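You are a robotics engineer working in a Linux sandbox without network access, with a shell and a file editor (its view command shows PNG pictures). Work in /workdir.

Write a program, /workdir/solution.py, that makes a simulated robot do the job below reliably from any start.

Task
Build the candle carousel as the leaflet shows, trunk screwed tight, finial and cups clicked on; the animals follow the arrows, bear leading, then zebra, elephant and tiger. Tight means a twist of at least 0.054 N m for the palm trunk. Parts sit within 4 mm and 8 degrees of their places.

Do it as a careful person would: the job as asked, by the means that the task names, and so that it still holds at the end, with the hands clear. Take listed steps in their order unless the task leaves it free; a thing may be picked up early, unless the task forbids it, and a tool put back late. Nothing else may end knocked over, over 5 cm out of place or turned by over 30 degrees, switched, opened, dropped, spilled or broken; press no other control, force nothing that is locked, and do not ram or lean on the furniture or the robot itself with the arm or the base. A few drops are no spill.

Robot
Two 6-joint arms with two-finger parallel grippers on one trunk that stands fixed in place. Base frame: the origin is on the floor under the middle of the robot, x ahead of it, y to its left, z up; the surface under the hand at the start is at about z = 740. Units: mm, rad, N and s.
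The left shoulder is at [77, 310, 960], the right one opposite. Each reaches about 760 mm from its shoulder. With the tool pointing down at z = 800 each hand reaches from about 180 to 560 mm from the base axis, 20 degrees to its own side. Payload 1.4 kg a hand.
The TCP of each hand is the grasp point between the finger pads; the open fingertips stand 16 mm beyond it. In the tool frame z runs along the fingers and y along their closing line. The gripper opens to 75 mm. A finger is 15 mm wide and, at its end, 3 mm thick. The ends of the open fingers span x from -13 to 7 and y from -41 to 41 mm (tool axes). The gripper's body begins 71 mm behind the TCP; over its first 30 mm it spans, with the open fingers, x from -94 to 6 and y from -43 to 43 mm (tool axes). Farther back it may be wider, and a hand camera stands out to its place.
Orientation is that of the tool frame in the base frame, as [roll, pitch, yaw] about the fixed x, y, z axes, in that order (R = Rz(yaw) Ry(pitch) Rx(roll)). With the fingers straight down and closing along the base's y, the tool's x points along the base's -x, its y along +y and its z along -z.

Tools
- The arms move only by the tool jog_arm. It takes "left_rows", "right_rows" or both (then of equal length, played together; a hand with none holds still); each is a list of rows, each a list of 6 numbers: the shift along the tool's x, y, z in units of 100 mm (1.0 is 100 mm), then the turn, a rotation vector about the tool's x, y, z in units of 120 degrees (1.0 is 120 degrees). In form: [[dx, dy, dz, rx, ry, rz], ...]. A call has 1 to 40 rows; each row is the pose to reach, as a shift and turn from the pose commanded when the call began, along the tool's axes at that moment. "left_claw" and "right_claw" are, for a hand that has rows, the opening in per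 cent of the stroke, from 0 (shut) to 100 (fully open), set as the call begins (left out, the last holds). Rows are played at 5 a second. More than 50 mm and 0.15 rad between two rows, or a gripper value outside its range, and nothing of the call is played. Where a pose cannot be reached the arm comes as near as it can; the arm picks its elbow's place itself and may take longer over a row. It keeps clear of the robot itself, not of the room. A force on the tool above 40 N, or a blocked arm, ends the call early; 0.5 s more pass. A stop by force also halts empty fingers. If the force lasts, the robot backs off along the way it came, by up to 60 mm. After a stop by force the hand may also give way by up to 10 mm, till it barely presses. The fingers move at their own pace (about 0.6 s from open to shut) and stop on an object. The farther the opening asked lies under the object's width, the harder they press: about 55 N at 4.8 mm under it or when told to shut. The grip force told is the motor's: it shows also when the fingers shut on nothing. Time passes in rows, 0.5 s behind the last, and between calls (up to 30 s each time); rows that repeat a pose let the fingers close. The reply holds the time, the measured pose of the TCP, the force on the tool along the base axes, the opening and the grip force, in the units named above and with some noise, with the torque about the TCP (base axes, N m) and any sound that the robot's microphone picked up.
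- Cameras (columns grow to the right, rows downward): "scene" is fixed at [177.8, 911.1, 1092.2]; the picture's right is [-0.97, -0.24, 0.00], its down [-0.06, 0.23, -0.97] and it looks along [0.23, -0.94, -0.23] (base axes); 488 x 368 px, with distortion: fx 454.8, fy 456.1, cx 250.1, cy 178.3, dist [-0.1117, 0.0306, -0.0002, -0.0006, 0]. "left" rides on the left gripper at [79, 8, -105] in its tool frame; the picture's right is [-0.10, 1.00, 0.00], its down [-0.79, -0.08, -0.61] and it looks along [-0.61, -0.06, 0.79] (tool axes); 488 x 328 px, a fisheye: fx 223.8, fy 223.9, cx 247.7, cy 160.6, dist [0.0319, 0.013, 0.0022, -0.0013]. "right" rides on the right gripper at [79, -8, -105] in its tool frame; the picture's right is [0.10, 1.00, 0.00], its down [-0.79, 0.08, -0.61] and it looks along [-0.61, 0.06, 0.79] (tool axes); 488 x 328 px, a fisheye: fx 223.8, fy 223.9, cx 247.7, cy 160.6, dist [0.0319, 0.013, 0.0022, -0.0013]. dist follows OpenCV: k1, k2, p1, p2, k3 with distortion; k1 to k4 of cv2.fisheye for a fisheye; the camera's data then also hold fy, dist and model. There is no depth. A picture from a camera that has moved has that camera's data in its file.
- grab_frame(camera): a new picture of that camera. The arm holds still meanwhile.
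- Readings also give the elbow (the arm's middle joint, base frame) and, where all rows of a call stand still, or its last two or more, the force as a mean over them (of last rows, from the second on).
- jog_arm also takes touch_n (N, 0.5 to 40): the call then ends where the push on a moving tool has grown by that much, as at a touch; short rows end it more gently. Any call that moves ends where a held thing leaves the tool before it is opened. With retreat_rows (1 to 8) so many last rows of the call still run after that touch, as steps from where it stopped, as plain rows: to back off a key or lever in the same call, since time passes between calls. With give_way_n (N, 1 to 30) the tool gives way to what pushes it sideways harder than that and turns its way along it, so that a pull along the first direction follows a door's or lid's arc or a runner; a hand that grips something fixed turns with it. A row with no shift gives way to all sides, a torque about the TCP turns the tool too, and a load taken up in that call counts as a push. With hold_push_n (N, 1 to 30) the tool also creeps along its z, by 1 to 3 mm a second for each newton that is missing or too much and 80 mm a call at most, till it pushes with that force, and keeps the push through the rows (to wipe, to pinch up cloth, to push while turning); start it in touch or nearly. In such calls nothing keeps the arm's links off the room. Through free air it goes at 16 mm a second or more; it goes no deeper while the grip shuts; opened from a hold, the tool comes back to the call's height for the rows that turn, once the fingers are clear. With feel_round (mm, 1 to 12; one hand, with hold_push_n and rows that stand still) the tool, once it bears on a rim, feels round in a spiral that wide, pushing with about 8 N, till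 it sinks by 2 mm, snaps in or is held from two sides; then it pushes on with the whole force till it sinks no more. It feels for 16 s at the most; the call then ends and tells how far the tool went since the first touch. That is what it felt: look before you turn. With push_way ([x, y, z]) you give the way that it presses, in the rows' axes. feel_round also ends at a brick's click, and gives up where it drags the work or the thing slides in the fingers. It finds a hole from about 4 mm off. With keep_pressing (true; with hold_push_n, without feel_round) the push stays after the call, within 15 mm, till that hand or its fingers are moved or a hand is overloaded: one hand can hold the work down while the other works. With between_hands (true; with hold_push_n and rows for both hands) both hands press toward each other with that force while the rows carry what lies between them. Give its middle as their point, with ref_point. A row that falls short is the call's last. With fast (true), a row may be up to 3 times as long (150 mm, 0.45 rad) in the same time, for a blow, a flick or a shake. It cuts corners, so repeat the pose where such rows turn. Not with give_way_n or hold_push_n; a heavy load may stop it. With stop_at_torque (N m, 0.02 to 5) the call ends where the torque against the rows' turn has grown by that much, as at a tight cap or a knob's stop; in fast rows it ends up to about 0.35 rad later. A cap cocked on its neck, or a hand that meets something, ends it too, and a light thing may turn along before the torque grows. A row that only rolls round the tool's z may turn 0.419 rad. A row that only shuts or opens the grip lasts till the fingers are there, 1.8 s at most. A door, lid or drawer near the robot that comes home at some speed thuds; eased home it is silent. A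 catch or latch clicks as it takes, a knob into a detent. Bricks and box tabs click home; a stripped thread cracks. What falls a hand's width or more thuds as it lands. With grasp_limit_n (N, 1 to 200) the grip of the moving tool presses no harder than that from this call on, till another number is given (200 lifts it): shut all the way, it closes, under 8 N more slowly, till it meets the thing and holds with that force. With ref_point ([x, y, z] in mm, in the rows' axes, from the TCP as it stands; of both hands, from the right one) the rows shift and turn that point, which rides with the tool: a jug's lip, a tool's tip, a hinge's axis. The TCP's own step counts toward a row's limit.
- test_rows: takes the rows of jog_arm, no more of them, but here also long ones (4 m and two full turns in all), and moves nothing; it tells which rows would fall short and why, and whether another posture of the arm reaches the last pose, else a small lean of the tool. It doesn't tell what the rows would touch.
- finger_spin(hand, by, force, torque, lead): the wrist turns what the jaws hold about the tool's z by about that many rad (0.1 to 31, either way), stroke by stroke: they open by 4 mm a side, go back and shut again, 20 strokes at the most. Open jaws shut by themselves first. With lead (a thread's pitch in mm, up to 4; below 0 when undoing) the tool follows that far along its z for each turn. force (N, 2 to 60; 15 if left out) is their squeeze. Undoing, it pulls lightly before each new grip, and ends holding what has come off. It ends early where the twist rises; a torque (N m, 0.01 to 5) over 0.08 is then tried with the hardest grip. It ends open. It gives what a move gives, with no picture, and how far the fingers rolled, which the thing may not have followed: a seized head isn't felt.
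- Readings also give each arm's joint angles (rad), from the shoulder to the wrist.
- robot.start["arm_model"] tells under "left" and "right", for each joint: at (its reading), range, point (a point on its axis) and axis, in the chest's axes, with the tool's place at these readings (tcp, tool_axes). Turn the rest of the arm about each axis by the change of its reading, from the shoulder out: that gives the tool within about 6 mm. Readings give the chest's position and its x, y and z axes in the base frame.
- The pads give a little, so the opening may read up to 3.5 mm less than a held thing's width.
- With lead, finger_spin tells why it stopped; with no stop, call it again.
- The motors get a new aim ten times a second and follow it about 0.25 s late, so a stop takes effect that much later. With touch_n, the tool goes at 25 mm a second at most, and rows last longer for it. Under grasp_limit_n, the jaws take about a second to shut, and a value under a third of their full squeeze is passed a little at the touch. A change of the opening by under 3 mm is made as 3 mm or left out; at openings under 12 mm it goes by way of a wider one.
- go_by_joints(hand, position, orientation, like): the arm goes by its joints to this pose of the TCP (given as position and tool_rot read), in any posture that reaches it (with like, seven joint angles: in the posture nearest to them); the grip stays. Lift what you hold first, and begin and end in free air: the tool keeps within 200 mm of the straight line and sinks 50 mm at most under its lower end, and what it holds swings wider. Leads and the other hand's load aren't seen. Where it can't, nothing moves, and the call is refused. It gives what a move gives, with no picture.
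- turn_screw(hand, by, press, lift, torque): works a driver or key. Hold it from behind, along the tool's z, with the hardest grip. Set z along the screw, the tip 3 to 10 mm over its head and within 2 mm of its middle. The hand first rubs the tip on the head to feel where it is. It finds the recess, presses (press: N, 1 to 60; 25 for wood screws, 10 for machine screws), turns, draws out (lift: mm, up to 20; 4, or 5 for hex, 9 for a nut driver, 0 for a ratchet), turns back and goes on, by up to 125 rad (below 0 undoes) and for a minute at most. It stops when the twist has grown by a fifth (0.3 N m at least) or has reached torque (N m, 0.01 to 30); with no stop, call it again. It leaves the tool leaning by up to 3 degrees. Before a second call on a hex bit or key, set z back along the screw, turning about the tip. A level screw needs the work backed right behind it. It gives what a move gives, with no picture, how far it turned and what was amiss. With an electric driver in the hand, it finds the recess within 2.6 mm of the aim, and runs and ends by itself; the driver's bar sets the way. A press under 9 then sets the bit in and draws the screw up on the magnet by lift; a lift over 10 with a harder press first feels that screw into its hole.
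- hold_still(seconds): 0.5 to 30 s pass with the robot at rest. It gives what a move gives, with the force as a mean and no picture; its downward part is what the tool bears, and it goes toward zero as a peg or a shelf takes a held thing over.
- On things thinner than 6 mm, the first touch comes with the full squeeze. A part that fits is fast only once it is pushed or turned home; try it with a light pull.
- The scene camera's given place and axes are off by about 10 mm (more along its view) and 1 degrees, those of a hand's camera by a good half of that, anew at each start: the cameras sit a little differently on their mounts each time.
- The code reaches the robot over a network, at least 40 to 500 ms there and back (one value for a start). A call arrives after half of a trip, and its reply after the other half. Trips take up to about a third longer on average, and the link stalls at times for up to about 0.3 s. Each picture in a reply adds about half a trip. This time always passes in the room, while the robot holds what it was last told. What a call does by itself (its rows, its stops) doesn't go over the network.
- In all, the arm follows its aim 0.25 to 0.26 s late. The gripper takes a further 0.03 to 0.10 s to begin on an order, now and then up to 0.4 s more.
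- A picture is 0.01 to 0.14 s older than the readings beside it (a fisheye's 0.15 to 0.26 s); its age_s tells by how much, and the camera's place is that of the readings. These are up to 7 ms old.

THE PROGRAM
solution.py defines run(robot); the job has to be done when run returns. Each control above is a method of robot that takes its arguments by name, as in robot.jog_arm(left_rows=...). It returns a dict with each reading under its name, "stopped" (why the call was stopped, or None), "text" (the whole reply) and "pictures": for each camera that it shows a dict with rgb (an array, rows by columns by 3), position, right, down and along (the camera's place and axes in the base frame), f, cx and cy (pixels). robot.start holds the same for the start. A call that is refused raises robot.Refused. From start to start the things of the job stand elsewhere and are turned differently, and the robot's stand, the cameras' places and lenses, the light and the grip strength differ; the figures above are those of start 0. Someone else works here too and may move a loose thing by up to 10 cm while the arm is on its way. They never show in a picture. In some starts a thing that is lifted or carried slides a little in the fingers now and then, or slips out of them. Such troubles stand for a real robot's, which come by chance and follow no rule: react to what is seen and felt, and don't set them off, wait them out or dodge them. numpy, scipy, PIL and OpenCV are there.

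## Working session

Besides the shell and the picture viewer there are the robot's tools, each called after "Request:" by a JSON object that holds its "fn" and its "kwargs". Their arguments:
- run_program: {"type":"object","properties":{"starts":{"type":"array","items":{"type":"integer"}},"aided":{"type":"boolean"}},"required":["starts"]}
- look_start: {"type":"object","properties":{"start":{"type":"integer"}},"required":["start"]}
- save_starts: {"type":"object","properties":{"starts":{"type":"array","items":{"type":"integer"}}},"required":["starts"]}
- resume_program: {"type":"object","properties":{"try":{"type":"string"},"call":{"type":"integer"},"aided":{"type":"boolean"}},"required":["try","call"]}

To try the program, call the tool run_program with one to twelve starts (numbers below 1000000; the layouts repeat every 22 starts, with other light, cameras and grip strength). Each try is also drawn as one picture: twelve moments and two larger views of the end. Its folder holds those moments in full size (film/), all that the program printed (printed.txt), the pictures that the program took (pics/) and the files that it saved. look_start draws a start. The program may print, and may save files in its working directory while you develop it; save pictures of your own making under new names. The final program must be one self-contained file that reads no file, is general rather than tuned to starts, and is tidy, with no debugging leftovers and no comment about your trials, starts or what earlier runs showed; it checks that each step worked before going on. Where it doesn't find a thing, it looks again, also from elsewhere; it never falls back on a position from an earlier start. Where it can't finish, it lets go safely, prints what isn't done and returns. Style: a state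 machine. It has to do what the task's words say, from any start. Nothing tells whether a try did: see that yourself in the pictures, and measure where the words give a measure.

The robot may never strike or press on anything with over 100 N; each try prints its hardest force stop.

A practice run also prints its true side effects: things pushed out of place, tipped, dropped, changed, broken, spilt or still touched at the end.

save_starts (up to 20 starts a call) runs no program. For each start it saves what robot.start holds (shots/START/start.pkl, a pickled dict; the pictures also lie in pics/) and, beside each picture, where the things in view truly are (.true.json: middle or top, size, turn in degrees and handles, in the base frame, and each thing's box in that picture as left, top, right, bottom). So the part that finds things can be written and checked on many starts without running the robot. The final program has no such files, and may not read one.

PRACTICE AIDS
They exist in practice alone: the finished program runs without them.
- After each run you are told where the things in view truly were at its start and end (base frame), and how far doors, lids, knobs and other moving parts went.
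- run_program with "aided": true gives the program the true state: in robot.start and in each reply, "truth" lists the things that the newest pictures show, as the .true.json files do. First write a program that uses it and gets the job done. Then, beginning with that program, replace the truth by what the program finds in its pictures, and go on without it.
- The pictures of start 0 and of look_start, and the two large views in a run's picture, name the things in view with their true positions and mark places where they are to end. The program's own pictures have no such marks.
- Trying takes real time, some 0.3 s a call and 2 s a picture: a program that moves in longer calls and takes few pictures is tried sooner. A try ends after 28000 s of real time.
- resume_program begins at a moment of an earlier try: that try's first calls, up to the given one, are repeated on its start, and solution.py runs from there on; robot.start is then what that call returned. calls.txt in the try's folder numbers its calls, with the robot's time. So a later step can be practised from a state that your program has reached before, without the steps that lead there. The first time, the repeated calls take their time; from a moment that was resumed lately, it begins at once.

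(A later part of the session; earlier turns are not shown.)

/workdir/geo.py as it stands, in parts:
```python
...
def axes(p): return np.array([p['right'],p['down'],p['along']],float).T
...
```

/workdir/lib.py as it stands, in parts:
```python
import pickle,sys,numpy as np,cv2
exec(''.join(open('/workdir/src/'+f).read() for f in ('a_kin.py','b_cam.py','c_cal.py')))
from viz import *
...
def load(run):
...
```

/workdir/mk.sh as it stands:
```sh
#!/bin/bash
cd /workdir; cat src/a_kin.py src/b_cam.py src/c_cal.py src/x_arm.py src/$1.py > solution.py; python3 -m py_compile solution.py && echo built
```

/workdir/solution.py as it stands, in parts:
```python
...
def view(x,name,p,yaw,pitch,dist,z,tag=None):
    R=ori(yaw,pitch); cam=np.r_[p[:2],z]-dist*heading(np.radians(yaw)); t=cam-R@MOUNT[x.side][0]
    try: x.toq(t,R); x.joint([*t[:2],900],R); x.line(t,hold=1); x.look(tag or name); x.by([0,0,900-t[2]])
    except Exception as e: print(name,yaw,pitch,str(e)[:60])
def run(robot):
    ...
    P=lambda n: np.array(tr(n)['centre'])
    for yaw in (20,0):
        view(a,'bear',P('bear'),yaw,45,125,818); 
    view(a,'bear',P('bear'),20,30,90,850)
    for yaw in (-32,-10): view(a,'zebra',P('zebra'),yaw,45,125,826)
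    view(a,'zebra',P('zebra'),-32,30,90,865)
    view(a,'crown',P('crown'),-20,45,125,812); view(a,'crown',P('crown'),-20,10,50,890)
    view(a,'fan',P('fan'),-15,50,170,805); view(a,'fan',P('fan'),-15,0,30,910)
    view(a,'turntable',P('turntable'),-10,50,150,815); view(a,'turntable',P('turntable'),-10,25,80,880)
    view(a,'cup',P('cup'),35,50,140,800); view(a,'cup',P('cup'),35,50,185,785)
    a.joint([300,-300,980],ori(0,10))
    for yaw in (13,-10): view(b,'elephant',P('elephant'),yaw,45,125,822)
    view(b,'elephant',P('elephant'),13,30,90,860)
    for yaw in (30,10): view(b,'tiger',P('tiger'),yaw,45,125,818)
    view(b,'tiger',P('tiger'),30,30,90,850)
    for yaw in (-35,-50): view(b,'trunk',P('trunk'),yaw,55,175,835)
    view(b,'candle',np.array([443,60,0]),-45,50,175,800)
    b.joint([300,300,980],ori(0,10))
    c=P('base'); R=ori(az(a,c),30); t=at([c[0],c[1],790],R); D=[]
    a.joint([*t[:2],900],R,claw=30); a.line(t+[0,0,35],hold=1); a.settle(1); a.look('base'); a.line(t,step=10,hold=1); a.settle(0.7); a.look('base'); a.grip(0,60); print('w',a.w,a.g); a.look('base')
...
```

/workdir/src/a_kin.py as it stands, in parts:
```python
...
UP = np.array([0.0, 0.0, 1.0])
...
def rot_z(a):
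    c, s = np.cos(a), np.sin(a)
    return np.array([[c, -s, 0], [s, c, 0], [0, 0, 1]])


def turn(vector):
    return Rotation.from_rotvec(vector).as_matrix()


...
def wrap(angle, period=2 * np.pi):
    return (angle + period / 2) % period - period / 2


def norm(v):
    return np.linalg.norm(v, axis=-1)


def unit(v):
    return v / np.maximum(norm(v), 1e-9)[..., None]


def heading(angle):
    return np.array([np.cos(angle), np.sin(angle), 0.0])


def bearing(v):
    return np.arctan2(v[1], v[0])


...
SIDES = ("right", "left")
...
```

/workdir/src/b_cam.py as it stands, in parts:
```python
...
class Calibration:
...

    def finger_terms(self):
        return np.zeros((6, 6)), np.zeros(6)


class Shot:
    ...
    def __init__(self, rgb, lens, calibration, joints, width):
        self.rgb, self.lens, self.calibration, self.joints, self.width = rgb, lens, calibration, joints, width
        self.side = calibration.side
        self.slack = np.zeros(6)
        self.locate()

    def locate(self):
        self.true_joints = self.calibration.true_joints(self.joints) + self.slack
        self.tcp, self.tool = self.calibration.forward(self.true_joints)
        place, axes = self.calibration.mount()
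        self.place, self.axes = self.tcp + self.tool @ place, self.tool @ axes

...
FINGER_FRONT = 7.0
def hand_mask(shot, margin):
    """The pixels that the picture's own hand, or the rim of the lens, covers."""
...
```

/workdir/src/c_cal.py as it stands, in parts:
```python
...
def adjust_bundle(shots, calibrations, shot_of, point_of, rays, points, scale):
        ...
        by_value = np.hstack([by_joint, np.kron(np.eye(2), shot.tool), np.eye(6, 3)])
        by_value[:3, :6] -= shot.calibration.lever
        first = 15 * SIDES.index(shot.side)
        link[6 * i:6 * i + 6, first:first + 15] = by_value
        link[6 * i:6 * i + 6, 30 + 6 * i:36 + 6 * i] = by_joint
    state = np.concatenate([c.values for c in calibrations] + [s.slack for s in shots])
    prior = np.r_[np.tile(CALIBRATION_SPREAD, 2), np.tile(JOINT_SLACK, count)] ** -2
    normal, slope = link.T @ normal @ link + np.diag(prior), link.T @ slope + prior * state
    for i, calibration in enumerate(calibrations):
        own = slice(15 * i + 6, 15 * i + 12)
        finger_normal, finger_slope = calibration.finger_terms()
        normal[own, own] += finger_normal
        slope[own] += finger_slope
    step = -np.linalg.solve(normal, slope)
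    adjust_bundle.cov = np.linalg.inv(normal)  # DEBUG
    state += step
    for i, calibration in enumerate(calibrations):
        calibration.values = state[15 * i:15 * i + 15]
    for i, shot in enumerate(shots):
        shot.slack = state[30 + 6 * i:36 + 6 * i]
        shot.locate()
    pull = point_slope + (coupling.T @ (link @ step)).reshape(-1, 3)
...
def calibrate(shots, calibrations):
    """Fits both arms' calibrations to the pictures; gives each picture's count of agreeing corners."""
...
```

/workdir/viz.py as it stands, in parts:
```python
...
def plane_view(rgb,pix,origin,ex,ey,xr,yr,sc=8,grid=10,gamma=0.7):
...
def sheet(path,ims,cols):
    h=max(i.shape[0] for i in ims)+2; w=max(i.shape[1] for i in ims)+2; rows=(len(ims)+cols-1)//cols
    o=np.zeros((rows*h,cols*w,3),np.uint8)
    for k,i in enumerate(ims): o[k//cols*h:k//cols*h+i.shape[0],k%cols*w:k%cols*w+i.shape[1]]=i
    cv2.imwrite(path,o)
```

View /workdir/v/a.png

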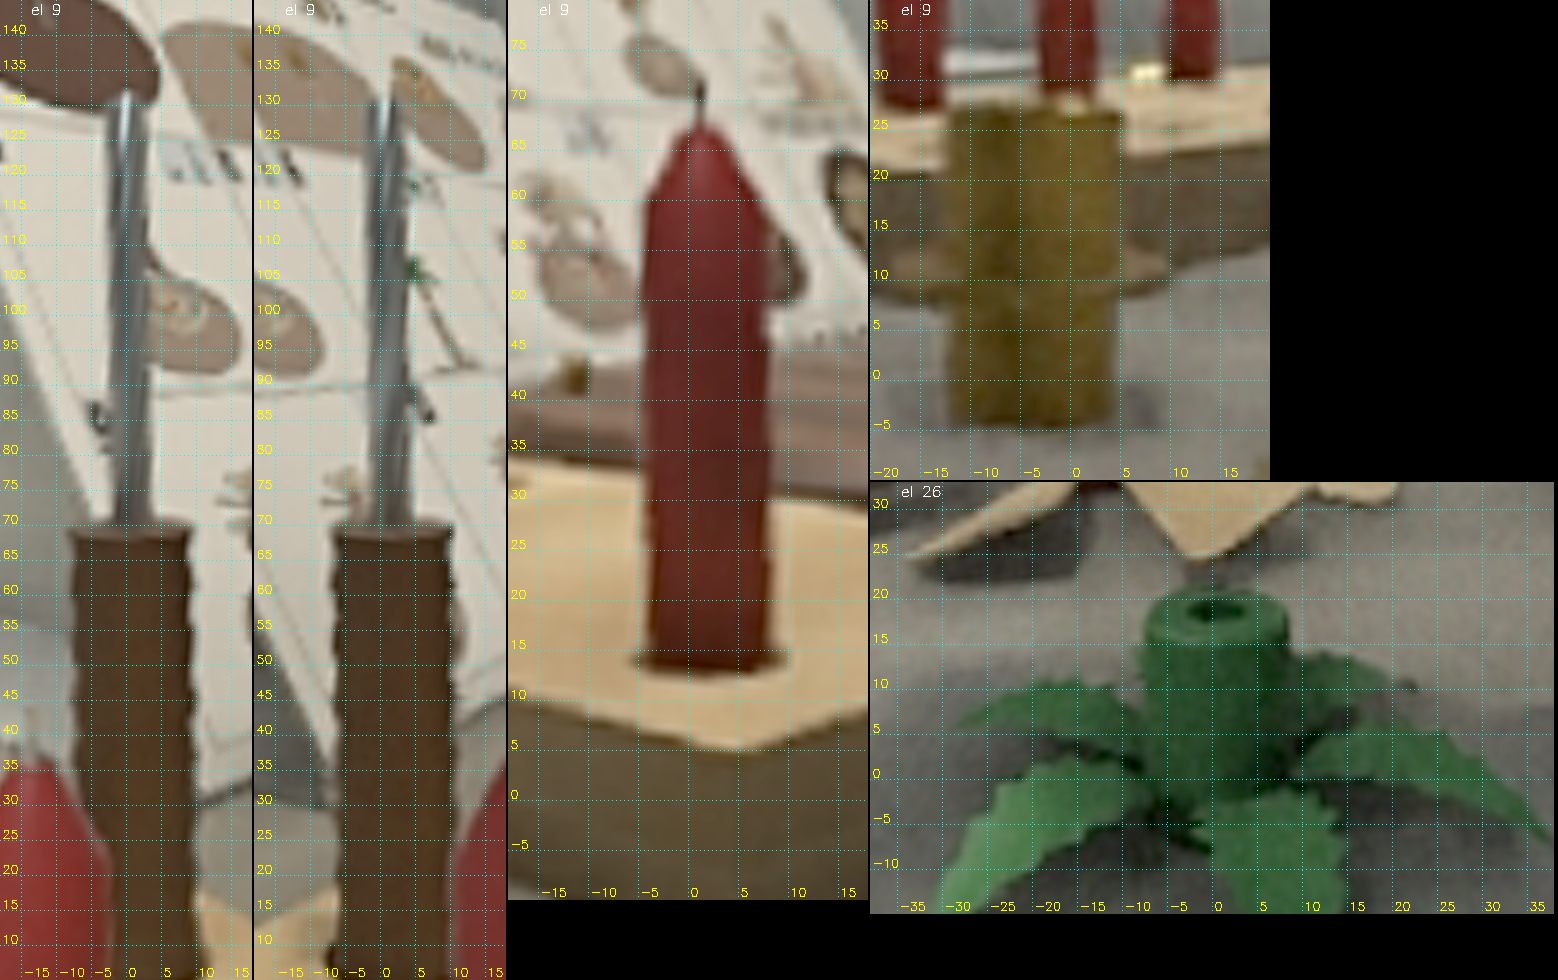

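View /workdir/v/b.png

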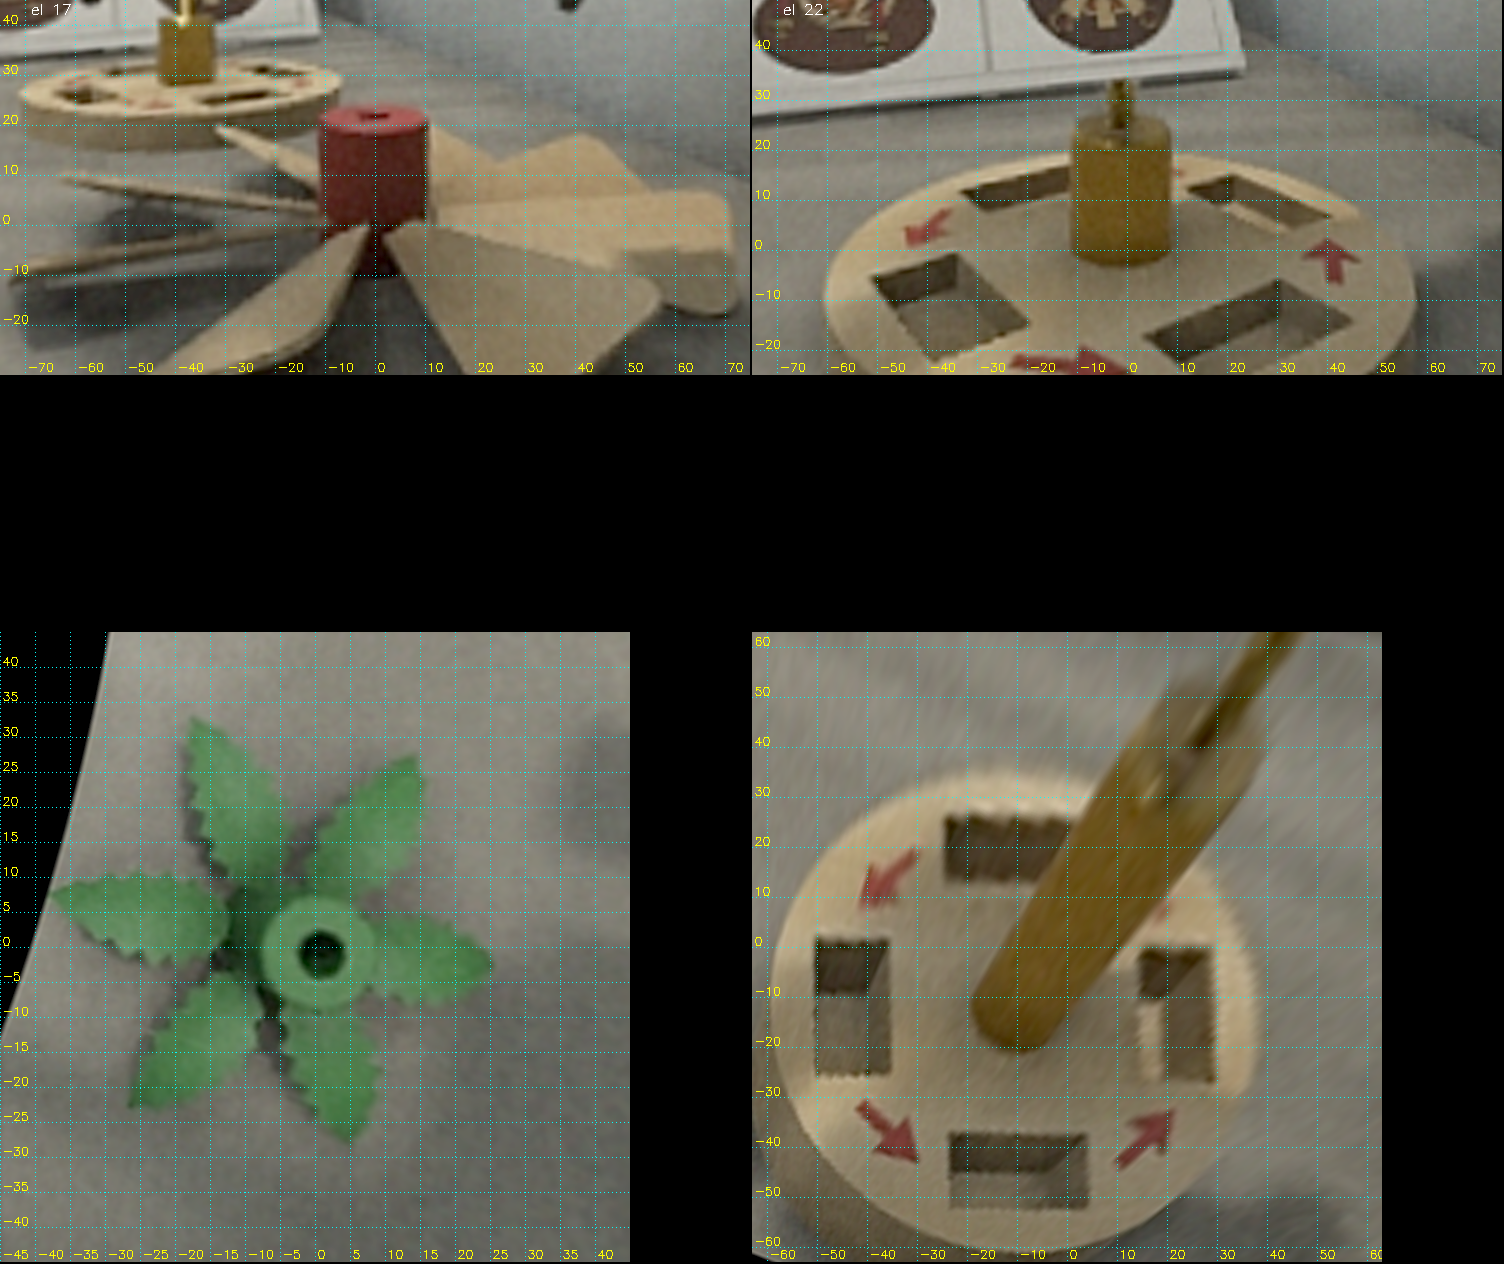

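```bash
cd /workdir
python3 - <<'EOF'
s=open('/workdir/src/b_cam.py').read()
s=s.replace('''
    def finger_terms(self):
        return np.zeros((6, 6)), np.zeros(6)
''','')
s=s.replace('''        self.slack = np.zeros(6)
        self.locate()
''','''        self.slack = np.zeros(6)
        self.covered = hand_mask(self, 3)
        self.locate()
''')
open('/workdir/src/b_cam.py','w').write(s)
s=open('/workdir/src/c_cal.py').read()
a=s.index("    for i, calibration in enumerate(calibrations):\n        own"); b=s.index("    step = -np.linalg.solve")
s=s[:a]+s[b:]
open('/workdir/src/c_cal.py','w').write(s)
EOF
cat > src/d_parts.py <<'EOF'

# ------------------------------------------------------------------ shapes

class Solid:
    """An anticlockwise outline in x and z, spun round z or drawn out to both sides along y."""

    CELL, BORDER = 0.25, 24.0

    def __init__(self, outline, half_width=None, at=(0, 0, 0), plain=False):
        self.outline, self.half_width, self.at = np.array(outline, float), half_width, np.array(at, float)
        whole = self.outline
        if half_width is None and whole[:, 0].min() == 0:
            whole = np.where(whole[:, :1] == 0, whole - [3, 0], whole)
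        self.low, self.high = whole.min(0) - self.BORDER, whole.max(0) + self.BORDER
        inside = np.zeros(np.ceil((self.high - self.low) / self.CELL).astype(int)[::-1] + 1, np.uint8)
        cv2.fillPoly(inside, [np.round((whole - self.low) / self.CELL * 16).astype(np.int32)], 1, shift=4)
        outer, inner = (cv2.distanceTransform(m, cv2.DIST_L2, cv2.DIST_MASK_PRECISE) for m in (1 - inside, inside))
        self.field = (outer - inner + inside) * self.CELL
        self.edges = np.zeros((0, 4, 3)) if plain else self.spun_edges() if half_width is None else self.drawn_edges()
        self.edges[:, 0] += self.at
        reach = np.abs(self.outline[:, 0]).max()
        across = reach if half_width is None else half_width
        self.box = self.at + [[-reach, -across, self.outline[:, 1].min()], [reach, across, self.outline[:, 1].max()]]

    def sides(self):
        """For each side of the outline: its start and run, its normal and that of the side before."""
        start = np.insert(self.outline, 1, 0, axis=1)
        run = np.roll(start, -1, 0) - start
        normal = unit(np.cross(run, [0, 1, 0])) * -1
        return zip(start, run, normal, np.roll(normal, 1, 0))

    def spun_edges(self):
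        """Bits of edge as rows of: middle, run, and the normals of the two faces that meet there."""
        count = int(np.clip(self.outline[:, 0].max() * 5, 24, 160))
        step = 2 * np.pi / count
        bits = []
        for start, run, normal, before in self.sides():
            if start[0] > 0:
                bits.append([start, [0, start[0] * step, 0], normal, before])
            if run[2] != 0 and start[0] + run[0] / 2 > 0:
                bits += [[p, r, rot_z(step / 2) @ normal, rot_z(-step / 2) @ normal] for p, r in cut(start, run)]
        return np.vstack([np.array(bits) @ rot_z(step * k).T for k in range(count)])

    def drawn_edges(self):
        out = np.array([0.0, 1.0, 0.0])
        bits = []
        for start, run, normal, before in self.sides():
            bits += [[p, r, normal, before] for p, r in cut(start - self.half_width * out, 2 * self.half_width * out)]
            for way in (out, -out):
                bits += [[p, r, normal, way] for p, r in cut(start + self.half_width * way, run)]
        return np.array(bits)

    def distance(self, points):
        p = points - self.at
        flat = np.stack([np.hypot(p[:, 0], p[:, 1]) if self.half_width is None else p[:, 0], p[:, 2]], 1)
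        near = np.clip(flat, self.low, self.high)
        column, row = ((near - self.low) / self.CELL + 0.5).astype(int).T
        distance = np.maximum(self.field[row, column], np.where(flat == near, -np.inf, self.BORDER).max(1))
        if self.half_width is None:
            return distance
        beside = np.abs(p[:, 1]) - self.half_width
        return np.where(np.minimum(distance, beside) > 0, np.hypot(distance, beside), np.maximum(distance, beside))


def cut(start, run):
    """A straight line in bits, each as its middle and its run."""
    count = int(np.clip(np.ceil(norm(run) / 1.3), 1, 50))
    return [(start + run * (k + 0.5) / count, run / count) for k in range(count)]


def drawing(corners, z):
    """The edges of a closed figure on a level face."""
    start = np.insert(np.array(corners, float), 2, z, axis=1)
    return np.array([[p, r, UP, UP] for a, b in zip(start, np.roll(start, -1, 0)) for p, r in cut(a, b - a)])


def rod(radius, top, bottom=0.0, **rest):
    return Solid([(0, bottom), (radius, bottom), (radius, top), (0, top)], **rest)


def tube(radius, bore, top):
    return Solid([(bore, 0), (radius, 0), (radius, top), (bore, top)])


def pin(radius, top, bottom, bevel, **rest):
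    return Solid([(0, bottom), (radius, bottom), (radius, top - bevel), (radius - bevel, top), (0, top)], **rest)


def block(length, width, height, **rest):
    return Solid([(-length / 2, 0), (length / 2, 0), (length / 2, height), (-length / 2, height)], width / 2, **rest)


class Shape:
    """Solids and drawn figures that make up a part; its origin is the middle of its underside."""

    def __init__(self, *solids, figures=()):
        self.solids = solids
        self.edges = np.vstack([s.edges for s in solids] + list(figures))
        bend = (self.edges[:, 2] * self.edges[:, 3]).sum(1)
        self.sharp = (bend < 0.8) | (np.arange(len(bend)) >= sum(len(s.edges) for s in solids))
        self.box = np.array([np.min([s.box[0] for s in solids], 0), np.max([s.box[1] for s in solids], 0)])
        self.height = self.box[1, 2]

    def distance(self, points):
        return np.min([s.distance(points) for s in self.solids], 0)


def animal(outline):
    return Shape(block(30, 16, 8), Solid(outline, 6.0))


QUARTERS = np.arange(4) * np.pi / 2
BASE_TOP, STUD_RADIUS, STUD_TOP = 18.0, 78.0, 27.0
DISC_TOP, POCKET_FLOOR, POCKET_RADIUS, HUB_TOP = 11.0, 4.0, 35.0, 33.0
WOOD_TOP = 68.0
RACK_TOP, RACK_FLOOR = 18.0, 8.0
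POCKET = np.array([[-8.5, -15.5], [8.5, -15.5], [8.5, 15.5], [-8.5, 15.5]]) + [POCKET_RADIUS, 0]

SHAPES = {
    "base": Shape(pin(98, BASE_TOP, 0, 3), pin(3, 60, BASE_TOP, 1),
                  *(pin(3, STUD_TOP, BASE_TOP, 0.8, at=STUD_RADIUS * heading(a + np.pi / 4)) for a in QUARTERS)),
    "collar": Shape(tube(10, 3.25, 16)),
    "turntable": Shape(rod(54, DISC_TOP), rod(10, HUB_TOP, DISC_TOP), pin(3, 43, HUB_TOP, 0.8),
                       figures=[drawing(POCKET @ rot_z(a)[:2, :2].T, DISC_TOP) for a in QUARTERS]),
    "bear": animal([(-14.3, 8), (-5.5, 8), (-5, 15), (3, 15.5), (3.5, 8), (12, 8), (11.5, 20), (22, 23), (22.2, 25),
                    (20.5, 28.5), (16.5, 30), (15, 35), (12, 35.3), (10, 32.5), (4, 35.5), (-8, 34.8), (-15.3, 30.5),
                    (-16.5, 18.5)]),
    "zebra": animal([(-14, 8), (-8.8, 8), (-8, 21.2), (5.8, 21.2), (6.6, 8), (11.2, 8), (11.5, 24.2), (14.4, 34),
                     (19.6, 30.5), (22, 33.2), (12.2, 45.5), (4.7, 33), (-11, 33), (-13.8, 31), (-16.2, 26),
                     (-17.2, 19.3), (-14.3, 21.2)]),
    "elephant": animal([(-15, 8), (-7.2, 8), (-6.5, 17.3), (2.2, 17.2), (2.5, 8), (9.6, 8), (10, 23.2), (15.6, 24.2),
                        (17.4, 11.7), (21, 11.7), (22.2, 22.7), (20.5, 33.5), (15.2, 39.8), (8.4, 40.4), (3.5, 37.5),
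                        (-8.2, 37.8), (-15, 33.5), (-17.4, 24.7)]),
    "tiger": animal([(-13.5, 8), (-7.9, 8), (-6.9, 17.2), (6.7, 17.2), (7.7, 8), (13.3, 8), (13.4, 21.5), (19, 22.5),
                     (22, 25.5), (21.3, 29.5), (18, 32), (16.5, 34.5), (11, 29.5), (-12.5, 28.7), (-16, 27.8),
                     (-18.4, 35.6), (-20.7, 34.6), (-18.4, 25.3), (-14.5, 22.8)]),
    "trunk": Shape(rod(8.6, WOOD_TOP), pin(3, 130, WOOD_TOP, 1)),
    "crown": Shape(tube(8, 3.3, 22), rod(36, 9, plain=True)),
    "fan": Shape(tube(11, 3.3, 28), rod(66, 13, plain=True)),
    "finial": Shape(Solid([(3.2, 0), (9, 0), (9, 2.5), (6, 3.5), (6.2, 6), (8.2, 8.5), (9.8, 11.2), (10.3, 14), (9.7, 17),
                           (8, 19.8), (5.5, 22), (2.8, 23.8), (0, 26), (0, 12), (3.2, 12)])),
    "cup": Shape(Solid([(0, 0), (8.7, 0), (8.7, 11), (14, 13), (14, 14), (8.7, 13.5), (8.7, 30), (7.2, 30), (7.2, 14),
                        (0, 14)])),
    "candle": Shape(Solid([(0, 0), (6.5, 0), (6.5, 53), (1.5, 62), (0, 62)])),
}


class Thing:
    """A shape at a place."""

    def __init__(self, name, position, axes=np.eye(3), shape=None):
        self.name, self.position, self.axes = name, np.array(position, float), axes
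        self.shape = shape or SHAPES[name]

    def point(self, local):
        return self.position + np.asarray(local, float) @ self.axes.T

    def middle(self):
        return self.point(self.shape.box.mean(0))

    def yaw(self):
        return bearing(self.axes[:, 0])

    def moved(self, position=None, axes=None):
        return Thing(self.name, self.position if position is None else position,
                     self.axes if axes is None else axes, self.shape)

    def distance(self, points, limit=Solid.BORDER):
        """How far points lie outside it, up to the limit."""
        local = (points - self.position) @ self.axes
        near = ((local > self.shape.box[0] - limit) & (local < self.shape.box[1] + limit)).all(-1)
        distance = np.full(near.shape, limit)
        if near.any():
            distance[near] = np.minimum(self.shape.distance(local[near]), limit)
        return distance
EOF
cat > src/e_fit.py <<'EOF'

# -------------------------------------------- fitting shapes to the pictures

SIGHT_STEPS = np.cumsum(np.r_[1.0, np.geomspace(0.8, 9, 30)])
TONES = np.array([[0.35, 0.45, 0.2], [1.3, -1.3, 0], [0.0, 1.0, -1.0]], np.float32)   # lightness and two hues
SAMPLE = 0.5                                                                          # pixels
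SPREAD = np.random.default_rng(0).normal(size=(1500, 6))


def sample(image, pixels):
    pixels = pixels.astype(np.float32)
    flat = cv2.remap(image, pixels[..., 0].reshape(len(pixels), -1), pixels[..., 1].reshape(len(pixels), -1),
                     cv2.INTER_LINEAR, borderMode=cv2.BORDER_REPLICATE)
    return flat.reshape(pixels.shape[:-1] + image.shape[2:])


def in_view(shot, points):
    """Which points lie inside the picture and are not behind the hand."""
    pixels = np.round(shot.pixels(points)).astype(int)
    inside = ((pixels > 2) & (pixels < shot.lens.size - 3)).all(-1)
    pixels = np.clip(pixels, 0, shot.lens.size - 1)
    in_hand = (points - shot.tcp) @ shot.tool
    before_fingers = (norm(in_hand) < 70) & ((np.abs(in_hand[..., 1]) < shot.width / 2 + 1.5) | (in_hand[..., 0] > FINGER_FRONT))
    return inside & (~shot.covered[pixels[..., 1], pixels[..., 0]] | before_fingers)


def unhidden(shot, points, things):
    """Which points none of the things hides."""
    seen = np.ones(len(points), bool)
    if len(points):
        sight = points[:, None] + unit(shot.place - points)[:, None] * SIGHT_STEPS[:, None]
        low, high = sight.min((0, 1)), sight.max((0, 1))
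        for thing in things:
            middle = thing.middle()
            if norm(middle - np.clip(middle, low, high)) < norm(np.ptp(thing.shape.box, axis=0)) / 2:
                seen &= thing.distance(sight, 0.1).min(1) > -0.2
    return seen


def visible_edges(shot, thing, others, only=None):
    """The middles and runs of the bits of a thing's edges that a picture shows."""
    edges = thing.shape.edges
    to_camera = (shot.place - thing.position) @ thing.axes - edges[:, 0]
    facing = np.einsum("nki,ni->nk", edges[:, 2:], to_camera) > 0
    edges = edges[(facing[:, 0] != facing[:, 1]) | (facing[:, 0] & thing.shape.sharp)]
    points = thing.point(edges[:, 0])
    keep = in_view(shot, points) & (True if only is None else only(points))
    edges, points = edges[keep] @ thing.axes.T, points[keep]
    keep = unhidden(shot, points + 0.3 * unit(edges[:, 2] + edges[:, 3]), [thing] + others)
    return points[keep], edges[keep, 1]


class Trace:
    """How sharply a picture changes on short lines across the edges that a thing would show there."""

    def __init__(self, shot, points, runs, pivot, reach):
        pixels = shot.pixels(points)
        run = shot.pixels(points + runs / 2) - shot.pixels(points - runs / 2)
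        along = unit(run)
        self.across = along[:, ::-1] * [1, -1]
        self.weights = np.minimum(norm(run), 3.0) / 3
        shifts = np.stack([((shot.pixels(points + 0.1 * e) - pixels) * self.across).sum(1) for e in np.eye(3)], 1) * 10
        self.slopes = np.hstack([shifts, np.cross(points - pivot, shifts)])
        self.offsets = np.arange(-reach, reach + SAMPLE / 2, SAMPLE)
        lines = pixels[:, None] + self.across[:, None] * self.offsets[:, None]
        colour = sum(sample(shot.rgb, lines + k * along[:, None]).astype(np.float32) for k in (-1, 0, 1)) / 3
        change = norm(ndimage.gaussian_filter1d(np.log(colour + 25) @ TONES.T, 1.3, axis=1, order=1)) / SAMPLE
        self.strength = change / (change + 0.07)
        self.strength[sample(shot.covered.view(np.uint8), lines) > shot.covered.view(np.uint8)[
            tuple(np.round(pixels[:, ::-1]).astype(int).T)][:, None]] = 0.2

    def scores(self, steps, blur):
        """How well the edges would lie after each of some small moves."""
        table = ndimage.gaussian_filter1d(self.strength, blur / SAMPLE, axis=1)
        table -= ndimage.gaussian_filter1d(self.strength, (2 * blur + 1.5) / SAMPLE, axis=1)
        index = np.clip((steps @ self.slopes.T - self.offsets[0]) / SAMPLE + 0.5, 0, len(self.offsets) - 1).astype(int)
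        return table[np.arange(len(table)), index] @ self.weights

    def nearest(self, step, width):
        """For each line the offset of the edge nearest to where a move puts it, and how clear that edge is."""
        s = self.strength
        rise, fall = s[:, 1:-1] - s[:, :-2], s[:, 1:-1] - s[:, 2:]
        places = self.offsets[1:-1] + SAMPLE / 2 * (rise - fall) / np.maximum(rise + fall, 1e-6)
        off = places - (self.slopes @ step)[:, None]
        merit = ((rise > 0) & (fall >= 0)) * np.clip(s[:, 1:-1] - 0.15, 0, 0.45) / 0.45 * np.exp(-0.5 * (off / width) ** 2)
        rows, best = np.arange(len(s)), merit.argmax(1)
        return np.clip(places[rows, best], self.offsets[0], self.offsets[-1]), merit[rows, best]

    def equations(self, step, width):
        """Normal equations for the move, allowing that the whole picture may sit a little off."""
        offsets, merit = self.nearest(step, width)
        design = np.hstack([self.slopes, self.across])
        weighted = design.T * merit * self.weights / 0.6 ** 2
        normal, target = weighted @ design + np.diag([0] * 6 + [0.5 ** -2] * 2), weighted @ offsets
        ease = normal[:6, 6:] @ np.linalg.inv(normal[6:, 6:])
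        return normal[:6, :6] - ease @ normal[6:, :6], target[:6] - ease @ target[6:]


def doubt(shift, turn_z=0.0, rise=None, tilt=0.0):
    """A covariance of a pose: shifts in mm, turns in rad."""
    return np.diag([shift, shift, shift if rise is None else rise, tilt, tilt, turn_z]) ** 2 + 1e-10 * np.eye(6)


def fit(thing, shots, prior, others=(), only=None, pivot=None):
    """The pose near a thing's own that suits the pictures best.

    The result carries its covariance and its match: the share of its edges that the pictures bear out.
    """
    pivot = thing.middle() if pivot is None else pivot
    root, stiffness = np.linalg.cholesky(prior), np.linalg.inv(prior)
    total, posed = np.zeros(6), thing.moved()
    posed.match, posed.evidence, posed.covariance = 0.0, 0.0, prior
    for search in (1.0, 0.25, 0.0):
        centre = pivot + total[:3]
        traces = []
        for shot in shots:
            points, runs = visible_edges(shot, posed, list(others), only)
            if len(points) >= 8:
                scale = shot.lens.focal[0] / norm(points - shot.place).min()
                swing = np.sqrt(prior.diagonal()[:3].max() + prior.diagonal()[3:].max() * norm(points - centre).max() ** 2)
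                traces.append(Trace(shot, points, runs, centre, np.ceil(4 + min(2.5 * search * swing * scale, 26))))
        if not traces:
            return posed
        step = np.zeros(6)
        if search:
            pixels = max(np.percentile(norm(t.slopes @ root), 80) for t in traces)
            for narrowing in (search, search / 3):
                steps = step + narrowing * np.vstack([np.zeros(6), SPREAD[:1500 if narrowing == 1 else 300]]) @ root.T
                scores = sum(t.scores(steps, np.clip(pixels * narrowing / 5, 0.4, 2)) for t in traces)
                step = steps[np.argmax(scores - 0.02 * scores.max() * (((total + steps) @ stiffness) * (total + steps)).sum(1))]
        for width in (1.5, 1.0, 0.8):
            normals, targets = zip(*(t.equations(step, width) for t in traces))
            step = np.linalg.solve(sum(normals) + stiffness, sum(targets) - stiffness @ total)
        total += step
        posed = thing.moved(pivot + total[:3] + turn(total[3:]) @ (thing.position - pivot), turn(total[3:]) @ thing.axes)
        posed.evidence = sum(t.weights.sum() for t in traces)
        posed.match = sum(t.nearest(step, 0.8)[1] @ t.weights for t in traces) / posed.evidence
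        posed.covariance = np.linalg.inv(sum(normals) + stiffness)
    return posed
EOF
python3 - <<'EOF'
s=open('/workdir/lib.py').read()
s=s.replace("('a_kin.py','b_cam.py','c_cal.py')","sorted(f for f in __import__('os').listdir('/workdir/src') if f[0]<'x' and f.endswith('.py'))")
s+='''
def overlay(s,things,half=None,px=380,others=(),dots=True):
    t=things[0]; half=half or norm(np.ptp(t.shape.box,axis=0))*0.55; p=t.middle(); sc=px/2/half
    d=unit(p-s.place); ex=unit(np.cross(d,UP)); ey=np.cross(ex,d)
    im=plane_view(s.rgb,s.pixels,p,ex,ey,(-half,half),(-half,half),sc,0)
    for t in things if dots else []:
        P,_=visible_edges(s,t,[o for o in list(things)+list(others) if o is not t]); v=P-s.place; Q=s.place+v*(norm(p-s.place)/(v@d))[:,None]-p
        for u,w in zip((Q@ex+half)*sc,(half-Q@ey)*sc): cv2.circle(im,(int(u*8),int(w*8)),6,(255,255,0),-1,cv2.LINE_AA,3)
    return im
def truth_things(T):
    o=[]
    for t in T:
        n=t['name'].split()[-1]; R=rot_z(np.radians(t['yaw'])); th=Thing(n,[0,0,0],R)
        c=th.shape.box.mean(0)
        if n in('bear','zebra','elephant','tiger'): x=th.shape.solids[1].outline[:,0]; c[0]=(x.min()+x.max())/2
        th.position=np.array(t['centre'])-R@c
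        if not t['tilt']: th.position[2]=t['foot_top_z'][0]
        th.tilt=t['tilt']; o.append(th)
    return o
def all_truth(S):
    T={}
    for s in S:
        for t in s.truth or []: T[(t['name'],tuple(t['centre']))]=t
    return list(T.values())
def best_shots(S,t,n=6):
    p=t.middle(); o=[s for s in S if in_view(s,p[None])[0]]; o.sort(key=lambda s:norm(s.place-p)); return o[:n]
def load_cal(run,upto=None):
    import os
    f=f'/workdir/runs/{run}/c{upto}.pkl'; S,c=load(run); n=upto or sum(s.tag=='cal' for s in S)
    if os.path.exists(f):
        v,sl=pickle.load(open(f,'rb'))
        for s in SIDES: c[s].values=v[s]
        for s,x in zip(S,sl): s.slack=x
    else:
        for s in S: s.slack=np.zeros(6); s.locate()
        calibrate(S[:n],[c['right'],c['left']]); pickle.dump(({s:c[s].values for s in SIDES},[s.slack for s in S]),open(f,'wb'))
    for s in S: s.locate(); s.covered=hand_mask(s,3)
    return S,c
'''
open('/workdir/lib.py','w').write(s)
EOF
cat > f1.py <<'EOF'
from lib import *
import time
run,n=sys.argv[1],int(sys.argv[2]); S,c=load_cal(run,n or None); S=S[:int(sys.argv[3])]
TT=[t for t in truth_things(all_truth(S)) if not t.tilt]; ims=[]; E=[]
for t in TT:
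    t0=time.time(); sh=best_shots(S,t,10); f=fit(t,sh,doubt(3,0.05,3))
    f=fit(f,sh,doubt(1,0.02,1))
    print('%-10s'%t.name,t.position.round(0),'err',(f.position-t.position).round(1),'yaw %.1f'%np.degrees(wrap(f.yaw()-t.yaw())),'match %.2f ev %.0f'%(f.match,f.evidence),'sd',np.sqrt(f.covariance.diagonal()[:3]).round(2),'%.2fs'%(time.time()-t0))
    ims.append(overlay(sh[0],[f])); E.append(np.r_[t.position,f.position-t.position])
E=np.array(E); A=np.c_[np.ones(len(E)),(E[:,:2]-[450,-100])/1000]; k=np.linalg.lstsq(A,E[:,3:],rcond=None)[0]; print(k.T,'\nresid',(E[:,3:]-A@k).std(0))
sheet('v/a.png',ims[:16],4)
EOF
python3 f1.py 010_start3 49 49
```

```text
base       [ 562. -134.  740.] err [-1.1  2.2 -8.1] yaw 0.4 match 0.44 ev 2587 sd [0.13 0.16 0.13] 0.98s
collar     [ 350. -154.  740.] err [-2.8  1.5 -2.4] yaw 0.7 match 0.65 ev 471 sd [0.15 0.15 0.13] 0.17s
turntable  [ 627. -386.  740.] err [-2.1  1.6 -7.5] yaw 0.2 match 0.66 ev 1765 sd [0.13 0.21 0.18] 0.73s
tiger      [438. 146. 740.] err [-4.2  1.3 -1.4] yaw -0.2 match 0.67 ev 1309 sd [0.16 0.13 0.15] 0.38s
elephant   [341.  54. 740.] err [-4.9  1.   0.7] yaw 0.4 match 0.65 ev 1130 sd [0.14 0.15 0.14] 0.33s
zebra      [ 422. -132.  740.] err [-3.9  1.8 -1.9] yaw -0.7 match 0.67 ev 1365 sd [0.15 0.13 0.13] 0.36s
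bear       [ 400. -278.  740.] err [-2.8  1.7 -3.3] yaw 1.0 match 0.61 ev 1322 sd [0.12 0.13 0.11] 0.34s
crown      [ 346. -383.  740.] err [-2.5  0.2 -3. ] yaw 0.0 match 0.68 ev 247 sd [0.21 0.21 0.23] 0.16s
fan        [ 478. -410.  740.] err [-1.8  0.8 -6.2] yaw 0.8 match 0.74 ev 274 sd [0.41 0.27 0.23] 0.21s
candle     [443.  60. 748.] err [-2.8  1.2 -3.1] yaw -1.3 match 0.58 ev 542 sd [0.23 0.14 0.15] 0.16s
candle     [493.  60. 748.] err [-3.7  1.6 -3.8] yaw 0.3 match 0.51 ev 444 sd [0.31 0.18 0.19] 0.16s
candle     [543.  60. 748.] err [-3.8  2.1 -4.5] yaw -0.9 match 0.60 ev 398 sd [0.19 0.19 0.18] 0.15s
candle     [593.  60. 748.] err [-3.4  1.5 -6.2] yaw -0.0 match 0.59 ev 394 sd [0.24 0.19 0.18] 0.15s
trunk      [648.  10. 748.] err [-3.   1.8  2.8] yaw 1.0 match 0.60 ev 833 sd [0.3  0.22 0.23] 0.29s
cup        [384. -41. 740.] err [-3.5  1.9 -2.5] yaw -1.0 match 0.59 ev 949 sd [0.17 0.17 0.15] 0.41s
cup        [319. -35. 740.] err [-4.3  1.4 -0.7] yaw -1.5 match 0.71 ev 970 sd [0.14 0.15 0.14] 0.38s
[[ -3.18   4.15  -3.68]
 [  1.44   2.11   0.92]
 [ -3.11 -10.87   6.9 ]] 
resid [0.59 0.39 2.29]
```

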